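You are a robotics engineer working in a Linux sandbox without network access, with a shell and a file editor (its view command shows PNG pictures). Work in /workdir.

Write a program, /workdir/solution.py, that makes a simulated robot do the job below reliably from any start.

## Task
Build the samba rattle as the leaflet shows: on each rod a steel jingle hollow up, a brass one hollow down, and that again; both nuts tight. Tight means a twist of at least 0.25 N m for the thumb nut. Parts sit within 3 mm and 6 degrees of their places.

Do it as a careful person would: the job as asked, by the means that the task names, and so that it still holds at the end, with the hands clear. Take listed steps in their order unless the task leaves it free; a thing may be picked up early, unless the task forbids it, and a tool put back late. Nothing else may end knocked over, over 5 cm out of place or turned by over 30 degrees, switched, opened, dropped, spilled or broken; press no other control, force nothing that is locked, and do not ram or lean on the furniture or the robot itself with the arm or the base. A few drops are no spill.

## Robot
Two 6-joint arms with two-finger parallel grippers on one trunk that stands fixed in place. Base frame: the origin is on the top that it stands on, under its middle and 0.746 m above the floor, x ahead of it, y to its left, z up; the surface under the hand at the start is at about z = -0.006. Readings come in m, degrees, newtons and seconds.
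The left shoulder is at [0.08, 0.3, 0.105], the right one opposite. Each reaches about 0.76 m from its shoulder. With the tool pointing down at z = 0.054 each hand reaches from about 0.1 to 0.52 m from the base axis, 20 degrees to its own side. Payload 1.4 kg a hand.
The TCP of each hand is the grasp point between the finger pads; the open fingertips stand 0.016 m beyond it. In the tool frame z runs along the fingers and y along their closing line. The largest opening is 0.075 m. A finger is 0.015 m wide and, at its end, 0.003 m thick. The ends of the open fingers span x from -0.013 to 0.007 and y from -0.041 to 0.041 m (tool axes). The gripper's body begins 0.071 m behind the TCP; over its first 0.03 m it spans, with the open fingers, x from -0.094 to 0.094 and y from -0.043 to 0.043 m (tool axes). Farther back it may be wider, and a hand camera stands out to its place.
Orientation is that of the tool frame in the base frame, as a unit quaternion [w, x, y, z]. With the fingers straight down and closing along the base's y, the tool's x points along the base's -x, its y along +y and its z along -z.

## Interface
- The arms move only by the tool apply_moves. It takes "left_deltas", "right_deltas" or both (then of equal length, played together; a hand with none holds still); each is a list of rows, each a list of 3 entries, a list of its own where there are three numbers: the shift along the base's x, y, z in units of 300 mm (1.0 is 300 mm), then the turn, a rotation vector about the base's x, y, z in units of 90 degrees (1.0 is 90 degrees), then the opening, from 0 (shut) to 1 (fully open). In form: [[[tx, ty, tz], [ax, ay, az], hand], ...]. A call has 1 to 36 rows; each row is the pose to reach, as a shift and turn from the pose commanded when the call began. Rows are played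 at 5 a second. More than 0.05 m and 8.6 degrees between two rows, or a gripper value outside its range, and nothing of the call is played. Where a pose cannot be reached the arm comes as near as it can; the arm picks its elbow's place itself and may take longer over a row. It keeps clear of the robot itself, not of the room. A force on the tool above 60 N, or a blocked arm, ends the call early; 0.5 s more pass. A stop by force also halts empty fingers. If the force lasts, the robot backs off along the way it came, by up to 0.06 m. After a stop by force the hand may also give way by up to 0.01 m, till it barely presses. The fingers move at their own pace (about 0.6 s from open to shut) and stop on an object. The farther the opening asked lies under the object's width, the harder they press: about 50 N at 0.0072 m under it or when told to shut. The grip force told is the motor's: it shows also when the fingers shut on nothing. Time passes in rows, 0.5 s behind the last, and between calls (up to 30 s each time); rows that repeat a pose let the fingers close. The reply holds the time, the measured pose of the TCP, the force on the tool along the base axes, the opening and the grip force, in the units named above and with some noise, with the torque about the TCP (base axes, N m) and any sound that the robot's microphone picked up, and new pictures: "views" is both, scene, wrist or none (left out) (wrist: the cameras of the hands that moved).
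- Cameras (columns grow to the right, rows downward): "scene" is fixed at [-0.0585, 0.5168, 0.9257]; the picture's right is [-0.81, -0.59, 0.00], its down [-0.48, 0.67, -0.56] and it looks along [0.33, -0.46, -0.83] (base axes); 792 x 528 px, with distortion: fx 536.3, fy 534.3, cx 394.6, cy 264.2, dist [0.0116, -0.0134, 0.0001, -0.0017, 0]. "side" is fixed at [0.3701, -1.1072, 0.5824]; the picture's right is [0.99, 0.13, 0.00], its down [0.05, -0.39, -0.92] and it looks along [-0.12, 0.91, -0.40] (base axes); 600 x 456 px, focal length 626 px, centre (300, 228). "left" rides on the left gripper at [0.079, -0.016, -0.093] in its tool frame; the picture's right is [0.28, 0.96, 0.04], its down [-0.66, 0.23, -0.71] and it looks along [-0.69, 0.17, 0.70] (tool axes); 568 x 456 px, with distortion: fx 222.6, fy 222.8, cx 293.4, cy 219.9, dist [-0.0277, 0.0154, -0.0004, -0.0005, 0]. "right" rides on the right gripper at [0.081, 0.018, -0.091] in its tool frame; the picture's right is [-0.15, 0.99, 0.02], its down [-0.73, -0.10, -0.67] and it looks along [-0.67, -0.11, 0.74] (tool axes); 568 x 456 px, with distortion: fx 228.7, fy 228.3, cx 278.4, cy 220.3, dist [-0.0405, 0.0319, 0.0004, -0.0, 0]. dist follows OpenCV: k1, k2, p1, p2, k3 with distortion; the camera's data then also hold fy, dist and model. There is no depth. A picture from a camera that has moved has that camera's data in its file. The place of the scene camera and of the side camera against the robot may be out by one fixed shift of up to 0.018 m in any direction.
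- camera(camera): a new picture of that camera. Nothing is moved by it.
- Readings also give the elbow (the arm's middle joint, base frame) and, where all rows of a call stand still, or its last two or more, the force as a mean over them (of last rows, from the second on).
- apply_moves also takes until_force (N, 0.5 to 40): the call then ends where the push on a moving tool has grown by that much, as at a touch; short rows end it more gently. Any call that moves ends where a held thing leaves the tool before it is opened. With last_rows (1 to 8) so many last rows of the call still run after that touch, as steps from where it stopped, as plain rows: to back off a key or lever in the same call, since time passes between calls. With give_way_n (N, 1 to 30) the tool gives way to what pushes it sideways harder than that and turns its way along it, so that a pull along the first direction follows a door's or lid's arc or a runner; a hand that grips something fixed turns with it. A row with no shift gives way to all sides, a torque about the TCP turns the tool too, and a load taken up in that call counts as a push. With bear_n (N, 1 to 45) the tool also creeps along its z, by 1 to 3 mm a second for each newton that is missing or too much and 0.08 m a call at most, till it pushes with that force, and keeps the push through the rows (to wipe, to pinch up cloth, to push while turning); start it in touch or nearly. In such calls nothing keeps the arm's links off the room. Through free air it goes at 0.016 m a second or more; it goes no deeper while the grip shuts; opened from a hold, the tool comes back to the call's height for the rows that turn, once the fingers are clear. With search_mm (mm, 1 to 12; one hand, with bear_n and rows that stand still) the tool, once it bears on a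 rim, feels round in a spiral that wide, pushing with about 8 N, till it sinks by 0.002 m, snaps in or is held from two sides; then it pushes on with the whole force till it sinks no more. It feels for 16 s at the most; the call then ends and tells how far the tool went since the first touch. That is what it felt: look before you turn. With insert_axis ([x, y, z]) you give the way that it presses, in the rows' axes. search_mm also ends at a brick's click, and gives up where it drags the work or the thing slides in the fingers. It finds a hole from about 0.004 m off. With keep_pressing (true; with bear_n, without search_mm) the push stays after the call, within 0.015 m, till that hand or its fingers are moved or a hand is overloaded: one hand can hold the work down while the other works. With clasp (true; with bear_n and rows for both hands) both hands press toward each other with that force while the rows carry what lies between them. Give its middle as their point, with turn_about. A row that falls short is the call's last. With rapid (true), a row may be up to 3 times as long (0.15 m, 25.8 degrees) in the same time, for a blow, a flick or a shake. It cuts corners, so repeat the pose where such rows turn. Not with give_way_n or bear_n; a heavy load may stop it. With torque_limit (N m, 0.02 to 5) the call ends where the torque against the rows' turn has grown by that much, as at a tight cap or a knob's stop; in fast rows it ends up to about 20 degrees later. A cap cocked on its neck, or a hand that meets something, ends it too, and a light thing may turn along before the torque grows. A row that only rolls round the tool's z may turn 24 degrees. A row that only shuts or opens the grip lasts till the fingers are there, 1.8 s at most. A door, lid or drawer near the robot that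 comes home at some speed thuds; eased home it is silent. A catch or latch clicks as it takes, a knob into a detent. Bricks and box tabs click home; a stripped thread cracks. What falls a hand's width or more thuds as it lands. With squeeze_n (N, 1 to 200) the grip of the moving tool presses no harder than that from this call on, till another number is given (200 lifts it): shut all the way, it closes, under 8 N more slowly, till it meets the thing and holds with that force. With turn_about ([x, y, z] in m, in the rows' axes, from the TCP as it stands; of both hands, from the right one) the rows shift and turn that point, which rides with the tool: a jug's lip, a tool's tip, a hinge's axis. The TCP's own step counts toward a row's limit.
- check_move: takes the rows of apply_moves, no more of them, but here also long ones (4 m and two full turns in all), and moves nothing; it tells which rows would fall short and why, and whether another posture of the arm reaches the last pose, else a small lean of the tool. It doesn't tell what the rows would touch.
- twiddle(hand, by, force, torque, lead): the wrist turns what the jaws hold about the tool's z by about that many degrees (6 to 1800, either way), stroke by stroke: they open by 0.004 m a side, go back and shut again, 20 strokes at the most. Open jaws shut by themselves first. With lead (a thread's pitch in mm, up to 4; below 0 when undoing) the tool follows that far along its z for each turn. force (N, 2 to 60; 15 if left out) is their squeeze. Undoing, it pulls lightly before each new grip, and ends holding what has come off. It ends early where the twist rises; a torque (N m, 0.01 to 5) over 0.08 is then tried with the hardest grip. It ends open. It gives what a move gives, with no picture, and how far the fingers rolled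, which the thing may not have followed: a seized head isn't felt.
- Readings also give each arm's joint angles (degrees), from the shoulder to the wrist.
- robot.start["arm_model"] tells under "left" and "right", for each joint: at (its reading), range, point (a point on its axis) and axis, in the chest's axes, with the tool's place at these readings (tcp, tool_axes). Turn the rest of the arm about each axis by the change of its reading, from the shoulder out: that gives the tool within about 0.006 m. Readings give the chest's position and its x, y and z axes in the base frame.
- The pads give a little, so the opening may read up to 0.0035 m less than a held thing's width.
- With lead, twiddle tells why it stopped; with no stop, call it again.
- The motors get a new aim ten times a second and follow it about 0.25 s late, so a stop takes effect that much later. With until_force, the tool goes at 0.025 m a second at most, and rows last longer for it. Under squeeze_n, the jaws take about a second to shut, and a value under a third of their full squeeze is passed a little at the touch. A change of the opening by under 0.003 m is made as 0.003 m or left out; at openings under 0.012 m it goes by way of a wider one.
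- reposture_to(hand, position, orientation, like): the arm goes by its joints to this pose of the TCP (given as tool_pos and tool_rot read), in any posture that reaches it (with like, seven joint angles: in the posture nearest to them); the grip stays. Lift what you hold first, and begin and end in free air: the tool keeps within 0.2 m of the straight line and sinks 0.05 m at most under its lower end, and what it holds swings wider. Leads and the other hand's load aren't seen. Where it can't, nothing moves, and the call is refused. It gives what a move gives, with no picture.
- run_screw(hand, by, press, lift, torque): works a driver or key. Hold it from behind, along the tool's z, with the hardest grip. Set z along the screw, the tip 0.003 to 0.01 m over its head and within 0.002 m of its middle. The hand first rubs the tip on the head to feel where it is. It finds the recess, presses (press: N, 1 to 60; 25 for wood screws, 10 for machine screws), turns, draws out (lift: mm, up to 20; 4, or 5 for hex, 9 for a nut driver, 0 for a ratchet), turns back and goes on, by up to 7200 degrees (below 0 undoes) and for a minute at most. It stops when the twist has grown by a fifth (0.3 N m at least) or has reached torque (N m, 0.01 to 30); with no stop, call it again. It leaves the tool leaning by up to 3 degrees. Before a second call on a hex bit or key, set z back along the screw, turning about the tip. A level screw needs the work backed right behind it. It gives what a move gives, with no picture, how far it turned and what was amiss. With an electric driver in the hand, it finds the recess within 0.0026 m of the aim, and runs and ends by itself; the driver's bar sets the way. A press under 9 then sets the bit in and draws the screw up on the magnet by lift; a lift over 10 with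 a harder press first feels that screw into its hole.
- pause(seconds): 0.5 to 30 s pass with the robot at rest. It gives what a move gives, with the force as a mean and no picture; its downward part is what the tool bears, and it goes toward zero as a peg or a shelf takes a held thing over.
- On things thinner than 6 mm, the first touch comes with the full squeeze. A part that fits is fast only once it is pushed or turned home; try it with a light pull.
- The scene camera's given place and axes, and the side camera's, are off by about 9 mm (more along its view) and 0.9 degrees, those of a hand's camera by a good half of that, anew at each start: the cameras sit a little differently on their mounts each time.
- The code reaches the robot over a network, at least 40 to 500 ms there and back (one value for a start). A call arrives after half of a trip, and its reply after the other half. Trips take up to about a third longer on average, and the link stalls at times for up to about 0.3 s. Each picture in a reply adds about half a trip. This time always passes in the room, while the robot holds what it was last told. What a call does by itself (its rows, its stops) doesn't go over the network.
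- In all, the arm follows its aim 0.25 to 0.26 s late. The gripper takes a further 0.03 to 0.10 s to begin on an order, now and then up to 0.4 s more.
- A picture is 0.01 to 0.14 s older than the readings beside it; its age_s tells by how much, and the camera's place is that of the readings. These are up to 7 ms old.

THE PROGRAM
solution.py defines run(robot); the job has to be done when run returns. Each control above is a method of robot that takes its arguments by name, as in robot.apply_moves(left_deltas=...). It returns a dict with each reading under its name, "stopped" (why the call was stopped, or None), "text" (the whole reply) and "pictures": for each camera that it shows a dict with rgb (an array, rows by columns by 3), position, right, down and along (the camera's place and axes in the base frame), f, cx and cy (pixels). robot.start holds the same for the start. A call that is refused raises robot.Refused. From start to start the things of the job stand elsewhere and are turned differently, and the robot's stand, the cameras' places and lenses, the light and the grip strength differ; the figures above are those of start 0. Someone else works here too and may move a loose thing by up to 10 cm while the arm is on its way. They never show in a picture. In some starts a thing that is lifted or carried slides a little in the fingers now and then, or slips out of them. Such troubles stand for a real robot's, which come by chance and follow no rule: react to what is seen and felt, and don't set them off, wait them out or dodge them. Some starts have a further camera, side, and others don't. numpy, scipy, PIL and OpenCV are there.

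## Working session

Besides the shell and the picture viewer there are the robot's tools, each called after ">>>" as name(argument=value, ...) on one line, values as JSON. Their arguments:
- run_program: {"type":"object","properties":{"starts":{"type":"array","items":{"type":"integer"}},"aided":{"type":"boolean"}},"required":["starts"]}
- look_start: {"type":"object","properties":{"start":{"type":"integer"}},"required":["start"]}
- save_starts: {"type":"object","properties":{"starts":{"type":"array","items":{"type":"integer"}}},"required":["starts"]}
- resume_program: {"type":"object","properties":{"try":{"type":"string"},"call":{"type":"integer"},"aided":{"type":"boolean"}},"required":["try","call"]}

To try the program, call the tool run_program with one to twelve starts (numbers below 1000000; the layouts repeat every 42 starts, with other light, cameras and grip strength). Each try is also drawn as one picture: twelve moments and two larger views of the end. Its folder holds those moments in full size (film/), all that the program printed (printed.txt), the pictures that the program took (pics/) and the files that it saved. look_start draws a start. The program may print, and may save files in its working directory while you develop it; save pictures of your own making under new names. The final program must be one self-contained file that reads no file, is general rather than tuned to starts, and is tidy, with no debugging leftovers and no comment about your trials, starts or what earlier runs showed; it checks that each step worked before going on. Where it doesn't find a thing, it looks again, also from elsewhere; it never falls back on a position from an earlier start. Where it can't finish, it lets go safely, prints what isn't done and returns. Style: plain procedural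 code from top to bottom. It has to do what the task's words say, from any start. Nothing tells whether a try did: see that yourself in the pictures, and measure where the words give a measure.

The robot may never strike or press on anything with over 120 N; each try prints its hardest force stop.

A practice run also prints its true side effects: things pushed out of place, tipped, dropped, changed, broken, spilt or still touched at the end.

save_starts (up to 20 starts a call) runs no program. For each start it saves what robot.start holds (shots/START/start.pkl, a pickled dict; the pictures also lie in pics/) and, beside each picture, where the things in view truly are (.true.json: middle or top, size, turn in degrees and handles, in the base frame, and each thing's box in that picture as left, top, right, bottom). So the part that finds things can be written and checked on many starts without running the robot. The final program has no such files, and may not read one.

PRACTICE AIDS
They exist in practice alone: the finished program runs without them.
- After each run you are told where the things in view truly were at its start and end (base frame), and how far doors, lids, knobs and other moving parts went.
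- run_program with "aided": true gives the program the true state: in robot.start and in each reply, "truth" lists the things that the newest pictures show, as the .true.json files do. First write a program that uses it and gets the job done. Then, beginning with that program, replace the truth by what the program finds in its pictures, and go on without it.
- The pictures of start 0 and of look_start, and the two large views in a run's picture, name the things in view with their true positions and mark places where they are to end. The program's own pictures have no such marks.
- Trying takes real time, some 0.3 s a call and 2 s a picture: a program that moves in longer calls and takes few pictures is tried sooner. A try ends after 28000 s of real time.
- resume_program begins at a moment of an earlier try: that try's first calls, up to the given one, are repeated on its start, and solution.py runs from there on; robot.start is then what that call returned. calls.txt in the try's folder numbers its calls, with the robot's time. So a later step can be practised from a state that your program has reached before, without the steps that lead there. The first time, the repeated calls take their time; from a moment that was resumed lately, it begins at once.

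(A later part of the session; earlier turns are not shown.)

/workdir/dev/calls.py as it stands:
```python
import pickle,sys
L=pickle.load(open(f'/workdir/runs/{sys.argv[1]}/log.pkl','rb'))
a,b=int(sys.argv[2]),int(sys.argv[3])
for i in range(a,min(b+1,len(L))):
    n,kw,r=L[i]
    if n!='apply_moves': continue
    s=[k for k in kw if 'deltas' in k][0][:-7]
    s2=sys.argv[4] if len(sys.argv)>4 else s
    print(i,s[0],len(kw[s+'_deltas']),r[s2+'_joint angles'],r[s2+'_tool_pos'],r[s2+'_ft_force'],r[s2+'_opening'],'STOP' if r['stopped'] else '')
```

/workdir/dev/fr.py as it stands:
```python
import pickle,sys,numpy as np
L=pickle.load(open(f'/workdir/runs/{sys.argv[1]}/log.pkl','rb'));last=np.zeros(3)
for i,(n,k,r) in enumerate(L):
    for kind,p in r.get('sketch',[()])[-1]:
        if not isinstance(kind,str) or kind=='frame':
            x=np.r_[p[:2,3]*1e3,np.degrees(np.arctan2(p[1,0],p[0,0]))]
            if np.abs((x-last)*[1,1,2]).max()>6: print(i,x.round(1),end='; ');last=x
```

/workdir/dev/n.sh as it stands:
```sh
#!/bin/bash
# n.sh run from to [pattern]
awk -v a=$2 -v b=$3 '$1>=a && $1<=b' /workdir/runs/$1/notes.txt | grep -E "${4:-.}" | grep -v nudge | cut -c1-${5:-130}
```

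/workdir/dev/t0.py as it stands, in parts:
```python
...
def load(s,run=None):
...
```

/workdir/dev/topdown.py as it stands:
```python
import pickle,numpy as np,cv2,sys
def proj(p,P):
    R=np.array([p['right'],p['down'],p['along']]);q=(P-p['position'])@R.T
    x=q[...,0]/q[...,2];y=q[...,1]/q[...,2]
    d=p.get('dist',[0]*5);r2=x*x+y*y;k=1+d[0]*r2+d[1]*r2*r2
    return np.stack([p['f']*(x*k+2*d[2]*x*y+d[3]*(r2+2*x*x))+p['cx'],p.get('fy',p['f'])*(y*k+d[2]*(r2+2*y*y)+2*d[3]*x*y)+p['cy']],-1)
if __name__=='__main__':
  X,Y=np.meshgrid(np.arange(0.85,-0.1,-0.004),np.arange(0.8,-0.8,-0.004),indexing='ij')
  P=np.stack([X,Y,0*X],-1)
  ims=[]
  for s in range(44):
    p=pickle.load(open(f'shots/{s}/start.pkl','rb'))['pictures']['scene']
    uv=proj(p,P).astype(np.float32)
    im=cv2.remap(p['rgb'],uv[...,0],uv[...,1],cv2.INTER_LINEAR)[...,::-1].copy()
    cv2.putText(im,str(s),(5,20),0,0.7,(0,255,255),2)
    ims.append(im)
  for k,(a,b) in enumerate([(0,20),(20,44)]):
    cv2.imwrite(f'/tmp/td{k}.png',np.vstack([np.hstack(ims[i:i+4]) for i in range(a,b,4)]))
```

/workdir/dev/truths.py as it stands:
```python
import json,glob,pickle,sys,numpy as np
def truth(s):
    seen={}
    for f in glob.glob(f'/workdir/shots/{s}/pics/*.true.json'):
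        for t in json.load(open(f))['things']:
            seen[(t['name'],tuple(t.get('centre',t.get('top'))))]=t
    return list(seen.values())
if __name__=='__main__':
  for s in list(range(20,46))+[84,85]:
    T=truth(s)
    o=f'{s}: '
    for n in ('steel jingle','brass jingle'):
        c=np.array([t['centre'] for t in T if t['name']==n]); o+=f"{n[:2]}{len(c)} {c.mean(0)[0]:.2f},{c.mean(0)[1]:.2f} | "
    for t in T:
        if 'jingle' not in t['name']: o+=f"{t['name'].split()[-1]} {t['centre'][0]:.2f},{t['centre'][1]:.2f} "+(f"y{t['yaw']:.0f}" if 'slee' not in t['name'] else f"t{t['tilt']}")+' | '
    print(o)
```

View /tmp/a.png

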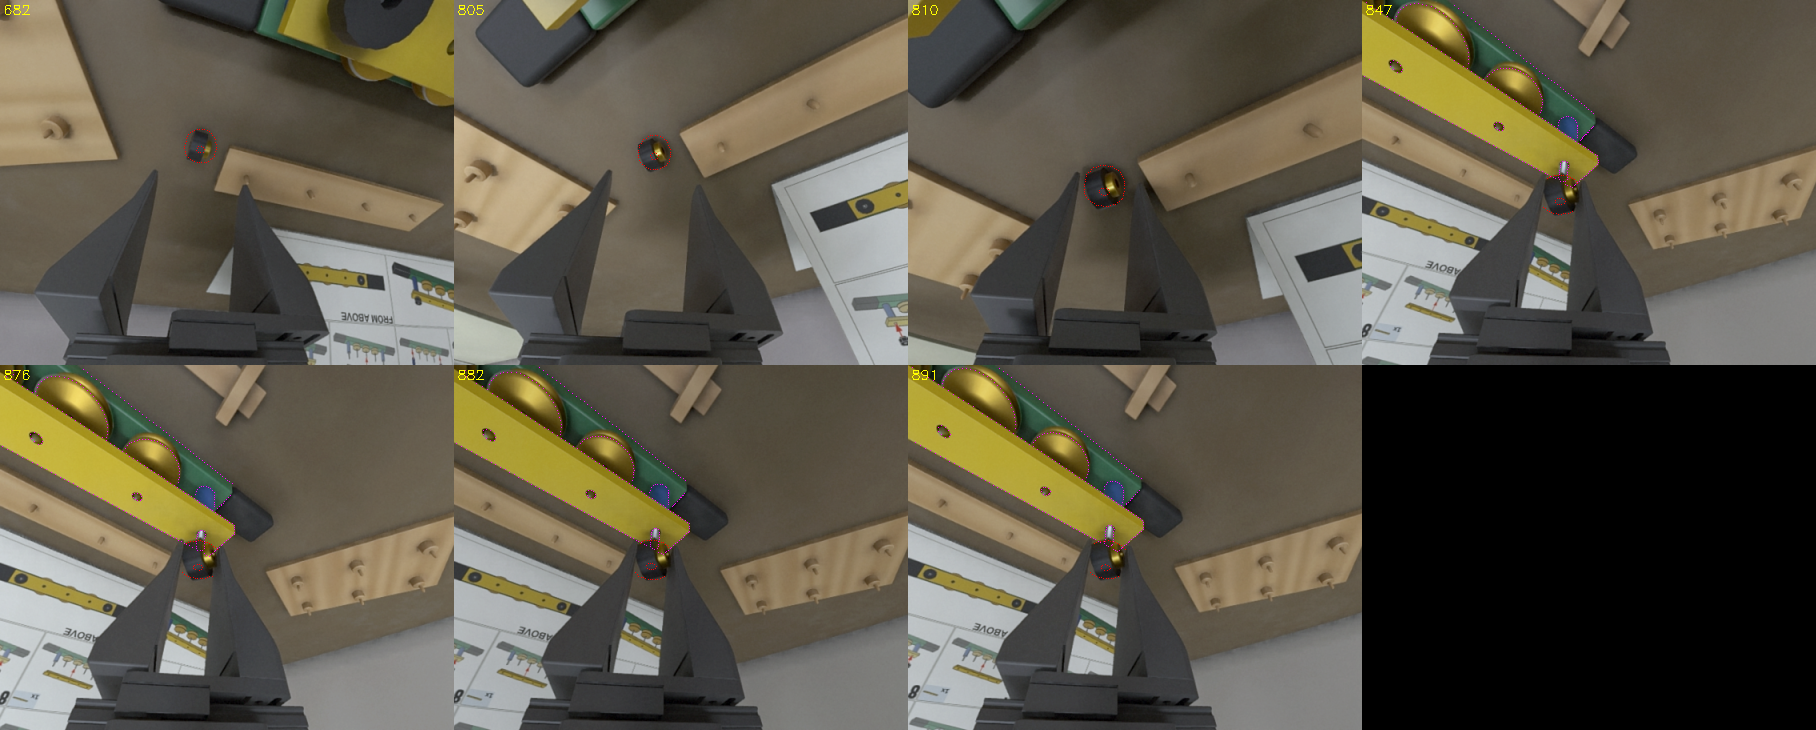

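```bash
cd /workdir; dev/n.sh 016_start30 55 55 'find nut' | sort -k8 -n -r | head -12; python3 -c "
import sys;sys.path.insert(0,'dev')
from truths import *
from collections import Counter
print(Counter(t['name'] for s in range(46) for t in truth(s)))
for s in (30,22,0):
  for t in truth(s):
    if 'jingle' not in t['name']: print(s,{k:v for k,v in t.items() if k!='box'})"; for d in runs/01[56]*; do echo $d $(awk '$1==55' $d/notes.txt 2>/dev/null | grep 'find nut' | awk '{print $NF}' | sort -r | head -3); done
```

```text
55 find nut [249.42 376.26  10.15] 0 0.95
55 find nut [342.17 -22.68   9.42] 0 0.45
55 find nut [604.74 401.29  19.76] 0 0.41
55 find nut [533.4  535.04  17.95] 0 0.41
55 find nut [485.14 196.39  10.27] 0 0.3
55 find nut [47.94  5.37 18.39] 0 0.21
55 find nut [ 95.83 288.43  10.  ] 0 0.38
55 find nut [ 53.41 -10.1    9.8 ] 0 0.18
55 find nut [ 288.9  -586.6    10.12] 0 0.26
55 find nut [ 269.92 -577.12    8.57] 0 0.25
55 find nut [ 253.03 -561.1     9.38] 0 0.23
55 find nut [ 232.37 -545.62    8.63] 0 0.2
Counter({'steel jingle': 276, 'brass jingle': 276, 'spacer sleeve': 92, 'rattle frame': 46, 'top rail': 46})
30 {'name': 'rattle frame', 'centre': [0.355, 0.149, 0.037], 'size': [0.37, 0.037, 0.089], 'yaw': -126.0, 'tilt': 0, 'foot_top_z': [-0.008, 0.081]}
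30 {'name': 'top rail', 'centre': [0.281, 0.18, 0.011], 'size': [0.25, 0.032, 0.01], 'yaw': 55.0, 'tilt': 0, 'foot_top_z': [0.006, 0.016]}
30 {'name': 'spacer sleeve', 'centre': [0.539, 0.244, 0.015], 'size': [0.018, 0.018, 0.045], 'yaw': 143.0, 'tilt': 0, 'foot_top_z': [-0.008, 0.037]}
30 {'name': 'spacer sleeve', 'centre': [0.468, 0.189, 0.015], 'size': [0.018, 0.018, 0.045], 'yaw': 37.0, 'tilt': 0, 'foot_top_z': [-0.008, 0.037]}
22 {'name': 'rattle frame', 'centre': [0.299, -0.045, 0.04], 'size': [0.37, 0.037, 0.089], 'yaw': -93.0, 'tilt': 0, 'foot_top_z': [-0.005, 0.084]}
22 {'name': 'top rail', 'centre': [0.212, -0.016, 0.014], 'size': [0.25, 0.032, 0.01], 'yaw': 80.0, 'tilt': 0, 'foot_top_z': [0.009, 0.019]}
22 {'name': 'spacer sleeve', 'centre': [0.372, 0.157, 0.018], 'size': [0.018, 0.018, 0.045], 'yaw': 5.0, 'tilt': 0, 'foot_top_z': [-0.005, 0.04]}
22 {'name': 'spacer sleeve', 'centre': [0.369, 0.103, 0.004], 'size': [0.018, 0.018, 0.045], 'yaw': -135.0, 'tilt': 90, 'foot_top_z': [-0.008, 0.016]}
0 {'name': 'rattle frame', 'centre': [0.332, 0.11, 0.038], 'size': [0.37, 0.037, 0.089], 'yaw': -91.0, 'tilt': 0, 'foot_top_z': [-0.006, 0.083]}
0 {'name': 'top rail', 'centre': [0.182, 0.142, 0.013], 'size': [0.25, 0.032, 0.01], 'yaw': -89.0, 'tilt': 0, 'foot_top_z': [0.008, 0.018]}
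0 {'name': 'spacer sleeve', 'centre': [0.359, -0.102, 0.016], 'size': [0.018, 0.018, 0.045], 'yaw': 150.0, 'tilt': 0, 'foot_top_z': [-0.006, 0.039]}
0 {'name': 'spacer sleeve', 'centre': [0.179, -0.051, 0.016], 'size': [0.018, 0.018, 0.045], 'yaw': -43.0, 'tilt': 0, 'foot_top_z': [-0.006, 0.039]}
runs/015_start0 0.93 0.9 0.38
runs/015_start1 0.93 0.88 0.37
runs/015_start2 0.9 0.87 0.33
runs/015_start3 0.95 0.94 0.47
runs/015_start4 0.91 0.89 0.31
runs/015_start5 0.91 0.8 0.33
runs/016_start0 0.94 0.91 0.39
runs/016_start10 0.92 0.88 0.38
runs/016_start14 0.91 0.87 0.46
runs/016_start25 0.94 0.92 0.48
runs/016_start30 0.95 0.45 0.41
runs/016_start4 0.93 0.89 0.4
runs/016_start6 0.93 0.86 0.33
runs/016_start7 0.87 0.81 0.42
runs/016_start8 0.95 0.94 0.45
```

>>> save_starts(starts=[64,72,106,114,71,55])

```text
shots/64: start.pkl, pics/000_scene.true.json, pics/000_right.true.json, pics/000_left.true.json, pics/000_side.true.json
shots/72: start.pkl, pics/000_scene.true.json, pics/000_right.true.json, pics/000_left.true.json, pics/000_side.true.json
shots/106: start.pkl, pics/000_scene.true.json, pics/000_right.true.json, pics/000_left.true.json, pics/000_side.true.json
shots/114: start.pkl, pics/000_scene.true.json, pics/000_right.true.json, pics/000_left.true.json, pics/000_side.true.json
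shots/71: start.pkl, pics/000_scene.true.json, pics/000_right.true.json, pics/000_left.true.json, pics/000_side.true.json
shots/55: start.pkl, pics/000_scene.true.json, pics/000_right.true.json, pics/000_left.true.json, pics/000_side.true.json
```

```bash
cd /workdir; cat > /tmp/w.py <<'E'
import sys;sys.path.insert(0,'dev')
from topdown import *
from truths import truth
import os
ims=[]
for s in list(range(42))+[72,114]:
    if not os.path.exists(f'shots/{s}'): continue
    p=pickle.load(open(f'shots/{s}/start.pkl','rb'))['pictures']['scene']
    T=truth(s);c=np.array([t['centre'] for t in T if 'jingle' in t['name']]).mean(0)
    X,Y=np.meshgrid(np.arange(0.0,0.75,0.002),np.arange(-0.6,0.75,0.002),indexing='ij');P=np.stack([X,Y,0*X],-1)
    uv=proj(p,P).astype(np.float32)
    im=cv2.remap(p['rgb'],uv[...,0],uv[...,1],cv2.INTER_LINEAR).astype(np.float32)
    g=np.log(im.max(2)+8)
    inner=cv2.GaussianBlur(g,(0,0),2.2);gs=cv2.GaussianBlur(g,(0,0),1.2)
    ring=np.sort([np.roll(gs,(int(round(11*np.cos(a))),int(round(11*np.sin(a)))),(0,1)) for a in np.arange(12)*np.pi/6],0)
    sc=(ring[1]-inner)*(np.hypot(X-c[0],Y-c[1])<0.45)
    row=[]
    for k in range(3):
        i=np.unravel_index(sc.argmax(),sc.shape);u,v=uv[i]
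        t=cv2.resize(cv2.getRectSubPix(p['rgb'],(30,30),(float(u),float(v))),(96,96),interpolation=cv2.INTER_CUBIC)[...,::-1]
        t=(255*(t/255.)**0.7).astype(np.uint8)
        if k==0: cv2.putText(t,str(s),(2,12),0,0.45,(0,255,255),1)
        row.append(t);sc[np.hypot(X-X[i],Y-Y[i])<0.03]=-9
    ims.append(np.hstack(row+[np.zeros((96,6,3),np.uint8)]))
while len(ims)%6: ims.append(0*ims[0])
cv2.imwrite('/tmp/a.png',np.vstack([np.hstack(ims[i:i+6]) for i in range(0,len(ims),6)]))
for s in (64,106):
  if os.path.exists(f'shots/{s}'): print([(t['centre'],t['tilt'],t['yaw']) for t in truth(s) if 'slee' in t['name']])
E
python3 /tmp/w.py
```

```text
[([0.372, 0.157, 0.018], 0, 5.0), ([0.363, 0.092, 0.004], 90, 53.0)]
[([0.372, 0.157, 0.018], 0, 5.0), ([0.348, 0.085, 0.004], 90, 38.0)]
```

View /tmp/a.png

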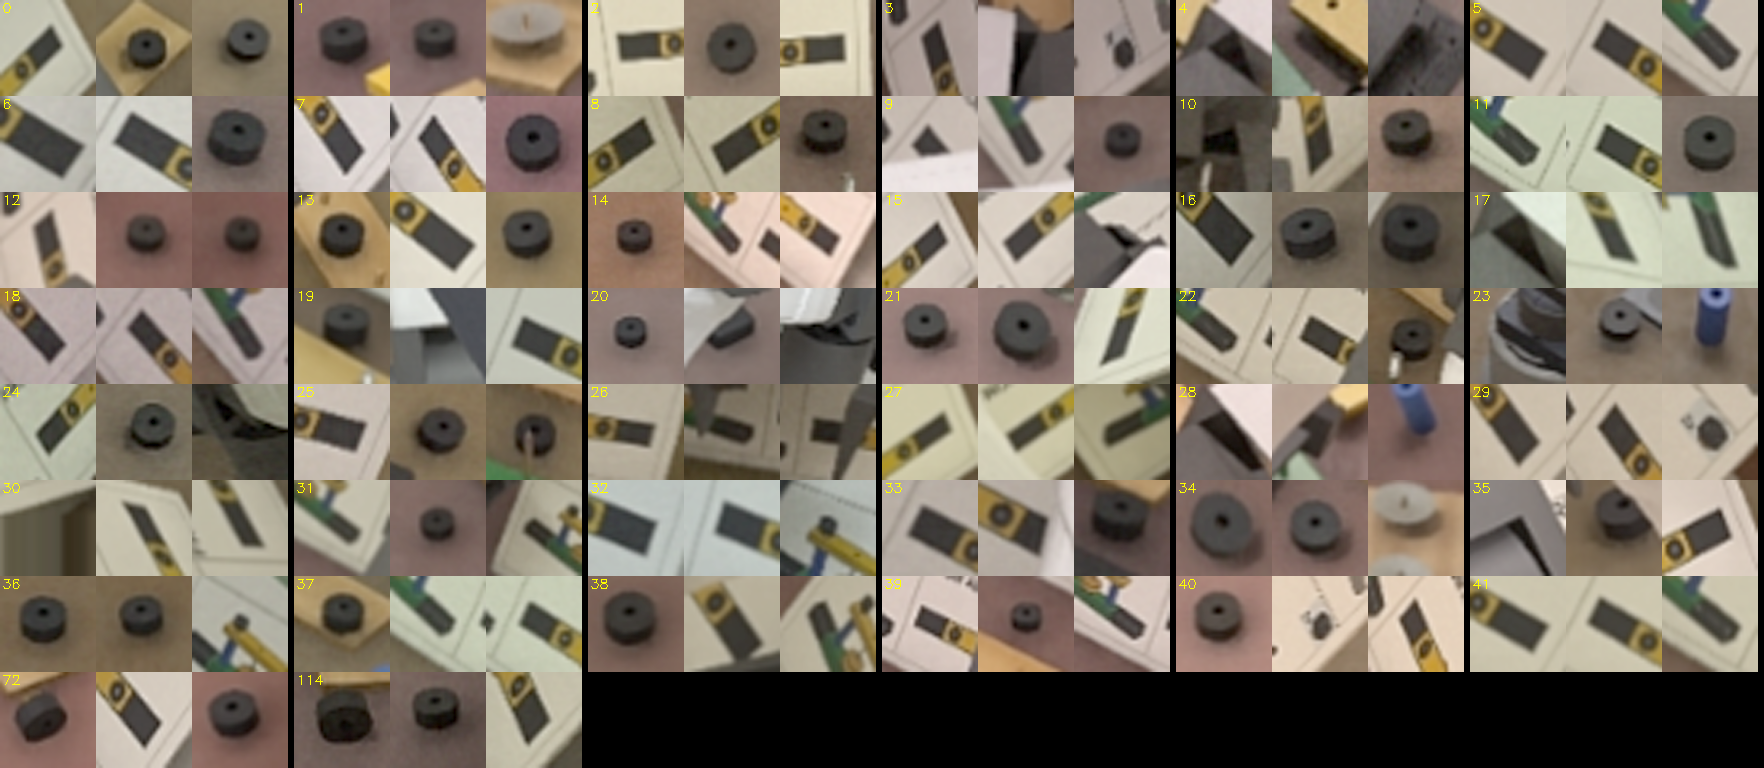

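```bash
cd /workdir; dev/n.sh 016_start0 495 566 'sunk|down|pin|TROU'; dev/n.sh 016_start25 410 484 'sunk|down|pin|TROU'; echo; dev/n.sh 016_start7 215 262 'frame|TROU|PLAN|part'; python3 dev/fr.py 016_start7; echo; dev/n.sh 016_start6 725 731 ; dev/n.sh 016_start6 55 790 'find nut' | awk '$NF>0.6';  dev/n.sh 016_start8 340 375 'PLAN|grip|held|sunk'; python3 dev/sk.py 016_start0 3 1 507; cp /tmp/a.png /tmp/b.png;  python3 dev/sk.py 016_start25 3 1 425; cp /tmp/a.png /tmp/c.png; python3 dev/sk.py 016_start7 3 1 230; python3 -c "
import cv2,numpy as np
cv2.imwrite('/tmp/a.png',np.hstack([cv2.imread(f'/tmp/{c}.png')[:,:568] for c in 'bca']))"
```

```text
500 sunk [ 0.25 -0.43  7.77] [-0.5, -0.4, 0.6]
501 down [-0.64 -0.31 16.05] [3.1, -1.1, 18.1]
503 down [-0.8  -0.36 36.77] [-0.3, 0.2, 1.9]
507 on pin [-1.1   0.15  4.07 -0.08 -0.7  -0.  ] 0.75
507 TROUBLE it is not down
564 on pin [ 0.3   0.13  0.11 -0.26 -0.04 -0.03] 0.89
418 sunk [ 0.2  -0.18  9.54] [-1.1, 0.0, -0.1]
419 down [-0.85 -0.32 14.48] [3.1, 0.1, 19.6]
421 down [-2.27 -0.52 35.66] [0.1, -0.4, 1.7]
425 on pin [-0.84 -0.91  4.82  0.13 -0.65 -0.  ] 0.8
425 TROUBLE it is not down
482 on pin [ 0.25 -0.74  1.38 -0.07  0.29  0.03] 0.86

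220 frame [ 1.7   1.3  -0.33  0.06  0.27 -0.39] 0.83
222 frame [ 0.12  0.17 -0.79  0.32  0.2   0.2 ] 0.69
224 frame [ 0.21  0.21 -1.01  0.45  0.24  0.09] 0.69
226 frame [ 0.33  0.33 -1.06  0.4   0.32 -0.05] 0.65
228 frame [-0.09 -0.17 -0.98  0.34  0.33 -0.25] 0.76
230 TROUBLE the frame is not where it was
262 frame [ 8.38 -0.19 -1.96  0.2   0.17 -0.51] 0.7
55 [342.2 177.2  59.5]; 280 [350.4 175.   56.9]; 504 [344.3 178.1  58.4]; 534 [350.5 177.8  60.1]; 810 [341.3 180.5  59.9]; 817 [343.2 186.7  59.8]; 901 [342.4 194.3  62.1]; 
725 frame [-0.45  0.91 -0.35  0.19  0.16  0.16] 0.69
725 on pin [-0.66 -0.77  1.92 -0.06  0.59 -8.17] 0.86
725 PLAN nut 106 left (24, 0.43, 0.0)
730 part [9. 2. 0. 0. 0. 0.] 0.0
730 TROUBLE it is not where it was
55 find nut [405.13 -84.99   9.49] 0 0.86
55 find nut [466.13 -18.76  10.08] 0 0.93
790 find nut [451.38  54.75  10.26] 0 0.87
344 PLAN brass -56 right (0, 0.0, 0.41)
353 gripped 42.0 48.9 [-0.16  0.    6.96]
357 held [ 0.24 -0.18 -0.06  0.75  0.17 -0.03] 12.3 0.87
359 held [ 0.31 -0.09 -0.16  0.56  0.32 -0.02] 0.9 0.91
368 held [-0.28 -0.18 -1.27  0.12 17.37 -0.03] 15.5 0.55
371 held [-0.42 -0.16 -1.16  0.15 17.02 -0.02] 15.2 0.47
373 held [-0.65 -0.21 -1.02  0.17 16.83 -0.01] 15.8 0.53
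373 sunk [-0.78  0.07  2.58] [-1.2, -1.8, 0.3]
```

View /tmp/a.png

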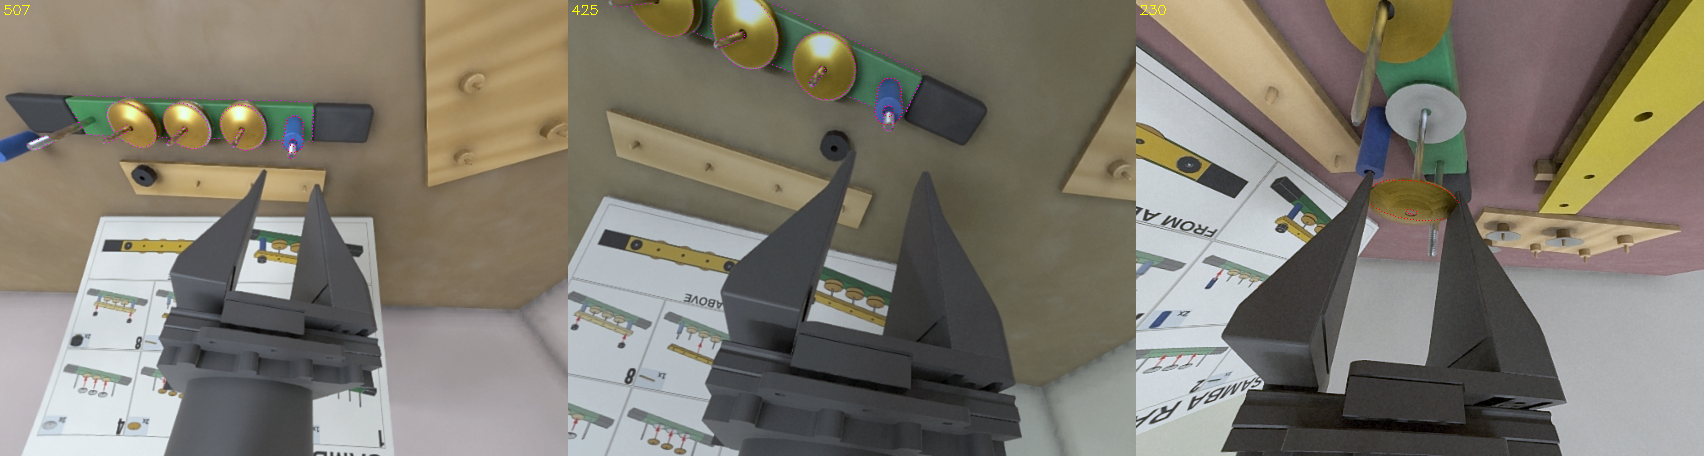

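```bash
cd /workdir; python3 dev/calls.py 016_start8 356 367 | cut -c1-110;  awk '$1>=345 && $1<=368' runs/016_start8/notes.txt | grep -E 'nudge|miss' | cut -c1-130; python3 dev/calls.py 016_start25 804 813 | cut -c1-110; python3 - <<'E'
import pickle,glob
from collections import Counter
for d in sorted(glob.glob('runs/016*')):
    L=pickle.load(open(d+'/log.pkl','rb'));run=0;out=[]
    for i,(n,kw,r) in enumerate(L):
        k=[k for k in kw if 'deltas' in k]
        if n=='apply_moves' and len(kw)==1 and len(kw[k[0]])<=5 and max(map(abs,kw[k[0]][-1][0]))<0.06: run+=1;s=k[0][:-7];j=r[s+'_joint angles']
        else:
            if run>=8: out.append((i,s[0],int(j[3]),int(j[4])))
            run=0
    print(d[5:],out[:14])
E
```

```text
356 r 10 [47.6, 34.0, 0.0, 54.9, 78.2, 87.1, 10.9] [0.3325, 0.0237, 0.1454] [-3.1, -2.9, -2.1] 0.042 
358 r 12 [47.6, 47.5, 0.0, 46.0, 85.5, 87.7, 10.9] [0.3349, 0.0234, 0.0879] [-0.7, -1.1, 0.1] 0.042 
360 r 3 [47.7, 47.1, 0.0, 49.8, 82.2, 87.6, 11.2] [0.3343, 0.0244, 0.0748] [3.0, 3.5, 1.8] 0.0413 
361 r 3 [47.6, 46.9, 0.0, 50.1, 83.1, 87.4, 11.2] [0.3309, 0.0207, 0.0756] [0.1, 0.3, -0.8] 0.0413 
362 r 3 [47.6, 46.3, 0.0, 51.2, 81.8, 87.6, 10.9] [0.333, 0.0211, 0.0745] [3.3, 4.1, 0.8] 0.0413 
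363 r 3 [47.5, 45.9, 0.0, 51.3, 81.3, 87.2, 10.9] [0.3341, 0.0231, 0.0767] [2.4, 3.5, 1.3] 0.0413 
364 r 3 [47.5, 45.8, 0.0, 51.9, 81.4, 87.5, 10.9] [0.3329, 0.0206, 0.0753] [2.6, 3.2, 0.9] 0.0413 
365 r 3 [47.4, 45.3, 0.0, 52.3, 80.6, 87.1, 10.9] [0.3338, 0.0226, 0.0765] [0.9, 1.6, 0.4] 0.0413 
366 r 3 [47.5, 45.2, 0.0, 52.9, 80.6, 87.4, 10.9] [0.3327, 0.0207, 0.0756] [1.7, 1.5, 0.5] 0.0413 
367 r 3 [47.5, 45.0, 0.0, 53.0, 79.9, 87.3, 10.9] [0.3343, 0.0227, 0.0761] [4.4, 4.0, 1.3] 0.0413 
350 nudge [-0.   -1.08  0.    0.   -0.    0.  ] [-0.04 -1.33 -0.01 -0.07  0.04  0.  ] [ 0.05 -0.07 -0.06  0.03  0.1   0.08]
359 miss [ -2.28  -0.47 -11.12] 0.0
361 nudge [ 0.   -0.29  0.    0.52 -0.23  0.  ] [-0.08 -0.18  0.33  0.93 -0.2  -0.02] [ 0.02 -0.51  0.46 -0.22  0.03  0.04]
363 nudge [-0.   -0.4   0.   -0.24 -0.23  0.  ] [-0.09 -0.4   0.08 -0.55 -0.43 -0.02] [ 0.02 -0.66  0.37 -0.18  0.02  0.03]
364 nudge [-0.   -0.    0.    0.2   0.09  0.  ] [ 0.01 -0.11  0.6   0.12  0.29 -0.  ] [ 0.02 -0.59  0.33 -0.1   0.02  0.03]
365 nudge [-0.   -0.3   0.   -0.34 -0.1   0.  ] [-0.07 -0.46  0.42 -0.81 -0.41 -0.01] [ 0.01 -0.53  0.3  -0.09  0.02  0.02]
366 nudge [ 0.   -0.    0.    0.06  0.2   0.  ] [ 0.06 -0.18  0.57  0.01  0.32  0.01] [ 0.01 -0.48  0.27 -0.04  0.02  0.02]
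367 nudge [-0.   -0.26  0.   -0.39 -0.    0.  ] [-0.02 -0.19  0.11 -0.68 -0.1   0.  ] [ 0.01 -0.55  0.24 -0.03  0.02  0.02]
368 miss [-2.28 -1.31  0.74] 0.0
804 r 19 [52.7, 57.0, 0.0, 26.7, 83.4, 64.4, -61.7] [0.3405, 0.1293, 0.0961] [-2.8, -3.6, -0.5] 0.0398 
806 r 3 [52.5, 56.8, 0.0, 29.5, 82.2, 64.7, -61.9] [0.3418, 0.1261, 0.0852] [-5.3, -4.5, -2.5] 0.0398 
807 r 3 [52.6, 57.0, 0.0, 28.7, 82.7, 64.5, -62.5] [0.3412, 0.1267, 0.0867] [-1.5, -1.6, 0.2] 0.0398 
808 r 3 [52.5, 57.5, 0.0, 27.5, 83.6, 64.5, -62.2] [0.3409, 0.1263, 0.0882] [-2.6, -2.2, -1.5] 0.0398 
809 r 3 [52.6, 57.0, 0.0, 29.1, 82.7, 64.5, -61.9] [0.34, 0.1255, 0.0847] [0.2, -0.9, 0.4] 0.0398 
810 r 3 [52.7, 57.6, 0.0, 26.6, 83.9, 64.5, -62.3] [0.3403, 0.128, 0.0915] [4.6, 3.7, 5.3] 0.0398 
811 r 3 [52.4, 57.3, 0.0, 27.3, 83.5, 64.1, -61.9] [0.3414, 0.1267, 0.0912] [0.2, 2.3, 1.4] 0.0398 
812 r 3 [52.6, 57.0, 0.0, 27.8, 83.3, 64.2, -62.2] [0.34, 0.127, 0.091] [-5.2, -5.2, -2.2] 0.0398 
813 r 3 [52.4, 56.9, 0.0, 27.8, 83.4, 64.5, -62.0] [0.3417, 0.1252, 0.0911] [-2.8, -3.5, -2.1] 0.0398 
016_start0 [(159, 'r', 57, 60), (173, 'r', 39, 74), (319, 'l', 89, 66), (357, 'r', 48, 79), (446, 'r', 60, 47), (462, 'r', 62, 44), (675, 'l', 101, 66)]
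016_start10 [(82, 'l', 45, 83), (225, 'r', 56, 61), (297, 'l', 100, 54), (311, 'l', 51, 82), (320, 'l', 48, 84), (329, 'l', 45, 86), (338, 'l', 45, 86), (350, 'l', 47, 86), (359, 'l', 51, 86), (368, 'l', 54, 87), (377, 'l', 59, 87), (515, 'r', 34, 84)]
016_start14 [(286, 'l', 39, 80), (322, 'l', 26, 78), (393, 'l', 29, 72), (403, 'l', 35, 67), (444, 'l', 100, 58), (494, 'l', 24, 78), (915, 'r', 53, 72), (929, 'r', 52, 72), (952, 'r', 51, 74), (966, 'r', 54, 71), (980, 'r', 54, 71), (993, 'r', 56, 69), (1006, 'r', 56, 70), (1027, 'r', 56, 69)]
016_start25 [(79, 'l', 113, 57), (328, 'l', 109, 63), (337, 'l', 109, 64), (507, 'l', 88, 75), (683, 'r', 43, 74), (740, 'r', 32, 80), (775, 'r', 28, 81), (798, 'r', 27, 82), (815, 'r', 30, 81), (926, 'r', 29, 79), (1091, 'r', 37, 74)]
016_start30 [(96, 'l', 16, 78), (176, 'l', 41, 62), (247, 'r', 39, 78), (508, 'l', 93, 64), (602, 'r', 58, 50), (629, 'r', 34, 70), (638, 'r', 32, 71), (842, 'l', 89, 63), (858, 'l', 89, 64), (875, 'l', 89, 63)]
016_start4 [(214, 'r', 138, 27), (406, 'r', 48, 71), (422, 'r', 53, 68), (562, 'r', 37, 82), (582, 'r', 36, 82)]
016_start6 [(135, 'l', 87, 69), (173, 'r', 53, 76), (182, 'r', 53, 76), (229, 'r', 40, 73), (238, 'r', 37, 76), (247, 'r', 37, 76), (256, 'r', 34, 78), (425, 'r', 49, 79), (452, 'l', 51, 73), (528, 'r', 51, 70), (547, 'r', 56, 65), (614, 'l', 79, 70), (661, 'l', 96, 69), (709, 'r', 76, 69)]
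016_start7 [(190, 'r', 33, 79), (276, 'l', 117, 37), (296, 'l', 118, 36), (633, 'l', 76, 78)]
016_start8 [(137, 'l', 92, 68), (197, 'r', 54, 69), (206, 'r', 56, 67), (260, 'r', 62, 52), (368, 'r', 53, 79), (554, 'r', 58, 56)]
```

```bash
cd /workdir; grep -h PLAN runs/01[56]*/notes.txt | tr -d '(),' | awk '$7>0.7||$8>0.7' | cut -c1-60 | head -20; echo; grep -h ' part ' runs/01[56]*/notes.txt | awk '{print $NF}' | sort -n | head -24 | tr '\n' ' '; cat dev/m_survey.py dev/state.py dev/sk.py; python3 -c "
import pickle
print(pickle.load(open('shots/0/start.pkl','rb'))['arm_model']['left'])"; ls runs/007_start22 runs/016_start30
```

```text
475 PLAN brass 56 right 24 0.27 1.0
700 PLAN brass 56 right 18 0.15 1.15
578 PLAN rail 0 right 12 1.48 0.13
513 PLAN sleeve 106 left 36 1.32 0.0
545 PLAN sleeve -106 left 42 1.77 0.0
654 PLAN rail 0 left 0 0.76 0.43
1010 PLAN nut 106 left 36 6.2 0.0
632 PLAN rail 0 left 12 4.0 0.32
437 PLAN brass 56 left 6 0.0 0.78

0.0 0.15 0.16 0.26 0.29 0.29 0.29 0.3 0.31 0.31 0.33 0.35 0.35 0.36 0.38 0.39 0.39 0.39 0.4 0.42 0.44 0.48 0.49 0.5 SURVEY = np.radians([
    [0, 0, 88, 85, 90, 0], [-10, -5, 92, 85, 75, -95], [25, 5, 80, 82, 90, -25], [45, 12, 78, 84, 100, 30],
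    [55, -12, 100, 78, 90, -5], [70, 0, 88, 85, 80, -50], [55, 0, 88, 85, 75, -110], [45, -5, 92, 85, 105, 95],
    [0, 5, 82, 85, 100, 50], [-20, -12, 104, 76, 90, 0], [-35, 8, 76, 80, 90, -15], [-45, -5, 92, 85, 105, 100],
    [-80, 0, 88, 85, 90, 10], [-55, 0, 88, 85, 90, 0]])
def run(robot):
    arms=[make_arm(robot,s) for s in('left','right')]
    follow(arms[1],[SURVEY[0],SURVEY[-1]])
    for arm in arms:
        for q in SURVEY:
            follow(arm,[q,q],views='wrist')
    robot.camera(camera='scene')
import sys,pickle,zlib,base64,numpy as np
s=pickle.load(open(sys.argv[1],'rb'));s.table=(s.table/0.004).round().clip(-30,30).astype(np.int8)
open('/tmp/state.py','w').write('\n_STATE=%r\n'%base64.b64encode(zlib.compress(pickle.dumps(s),9)))
# sk.py run cols scale [x0,y0,x1,y1] calls... (a-b for ranges; suffix r = raw)
exec(open('/workdir/dev/t0.py').read())
def getview(R,i,shop):
    side,cam,tool,op,q,things=R.L[i][2]['sketch'];arm=shop.arms[side=='right'];arm.opening=op;arm.joints=q;arm.play=0
    v=make_view(arm,R.get(i)['pictures'][side]);v.camera,v.tool=cam,tool;return v,things
def getshop(R): return pickle.load(open(sorted(glob.glob(R.dir+'/shop*.pkl'),key=lambda f:(len(f),f))[0],'rb'))
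def draw(v,things,sc,crop=None,gamma=0.75):
    im=cv2.resize((255*(bgr(v)/255)**gamma).astype(np.uint8),None,fx=sc,fy=sc,interpolation=cv2.INTER_CUBIC if sc>1 else cv2.INTER_AREA)
    m=v.mask;v.mask=hand_mask(v,True)
    for k,p in things:
        for c,_,uv,_ in silhouettes(v,SHAPES[k] if isinstance(k,str) else assembly(k),p): dots(im,uv,(0,0,255) if isinstance(k,str) and k!='frame' else (255,0,255),sc)
    v.mask=m
    if crop is not None: c=[int(x*sc) for x in crop];im=im[c[1]:c[3],c[0]:c[2]]
    return im
if __name__=='__main__':
    R=Replay(sys.argv[1]);cols=int(sys.argv[2]);sc=float(sys.argv[3]);A=sys.argv[4:];crop=None;shop=getshop(R)
    if ',' in A[0]: crop=list(map(int,A.pop(0).split(',')))
    I=[]
    for a in A: a=list(map(int,a.split('-')));I+=[i for i in range(a[0],min(a[-1]+1,len(R.L))) if R.L[i][2]['pictures']]
    ims=[draw(*getview(R,i,shop),sc,crop) if 'sketch' in R.L[i][2] else cv2.resize(list(R.get(i)['pictures'].values())[0]['rgb'][...,::-1],None,fx=sc,fy=sc) for i in I]
    mont(ims,cols,'/tmp/a.png',1,I)
{'at': [0.59, 25.32, 0.0, 76.82, 78.78, 89.64, 0.67], 'range': [[-148.0, 173.0], [-88.0, 118.0], [0.0, 0.0], [2.0, 175.0], [-88.0, 88.0], [2.0, 178.0], [-118.0, 118.0]], 'point': [[0.06, 0.3, -0.0409], [0.08, 0.2998, 0.0], [0.08, 0.2998, 0.0], [0.1929, 0.2986, 0.2387], [0.445, 0.296, 0.2458], [0.4833, 0.2956, 0.1712], [0.4433, 0.2958, 0.1365]], 'axis': [[0.0, 0.0, -1.0], [0.0104, 0.9999, 0.0], [0.0, 0.0, 0.0], [0.0104, 0.9999, 0.0], [0.0104, 0.9999, 0.0], [0.9998, -0.0104, -0.016], [0.0161, 0.0062, 0.9999]], 'slides': [False, False, False, False, False, False, False], 'tcp': [0.3972, 0.2949, 0.0062], 'tool_axes': [[-0.9999, -0.0014, 0.0161], [-0.0015, 1.0, -0.0061], [-0.0161, -0.0062, -0.9999]]}
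runs/007_start22:
calls.txt
film
film.png
log.pkl
pics
printed.txt
solution.py

runs/016_start30:
calls.txt
film
film.png
log.pkl
notes.txt
pics
printed.txt
shop1010.pkl
shop1073.pkl
shop153.pkl
shop224.pkl
shop329.pkl
shop424.pkl
shop518.pkl
shop55.pkl
shop582.pkl
shop649.pkl
shop742.pkl
shop800.pkl
shop952.pkl
solution.py
```

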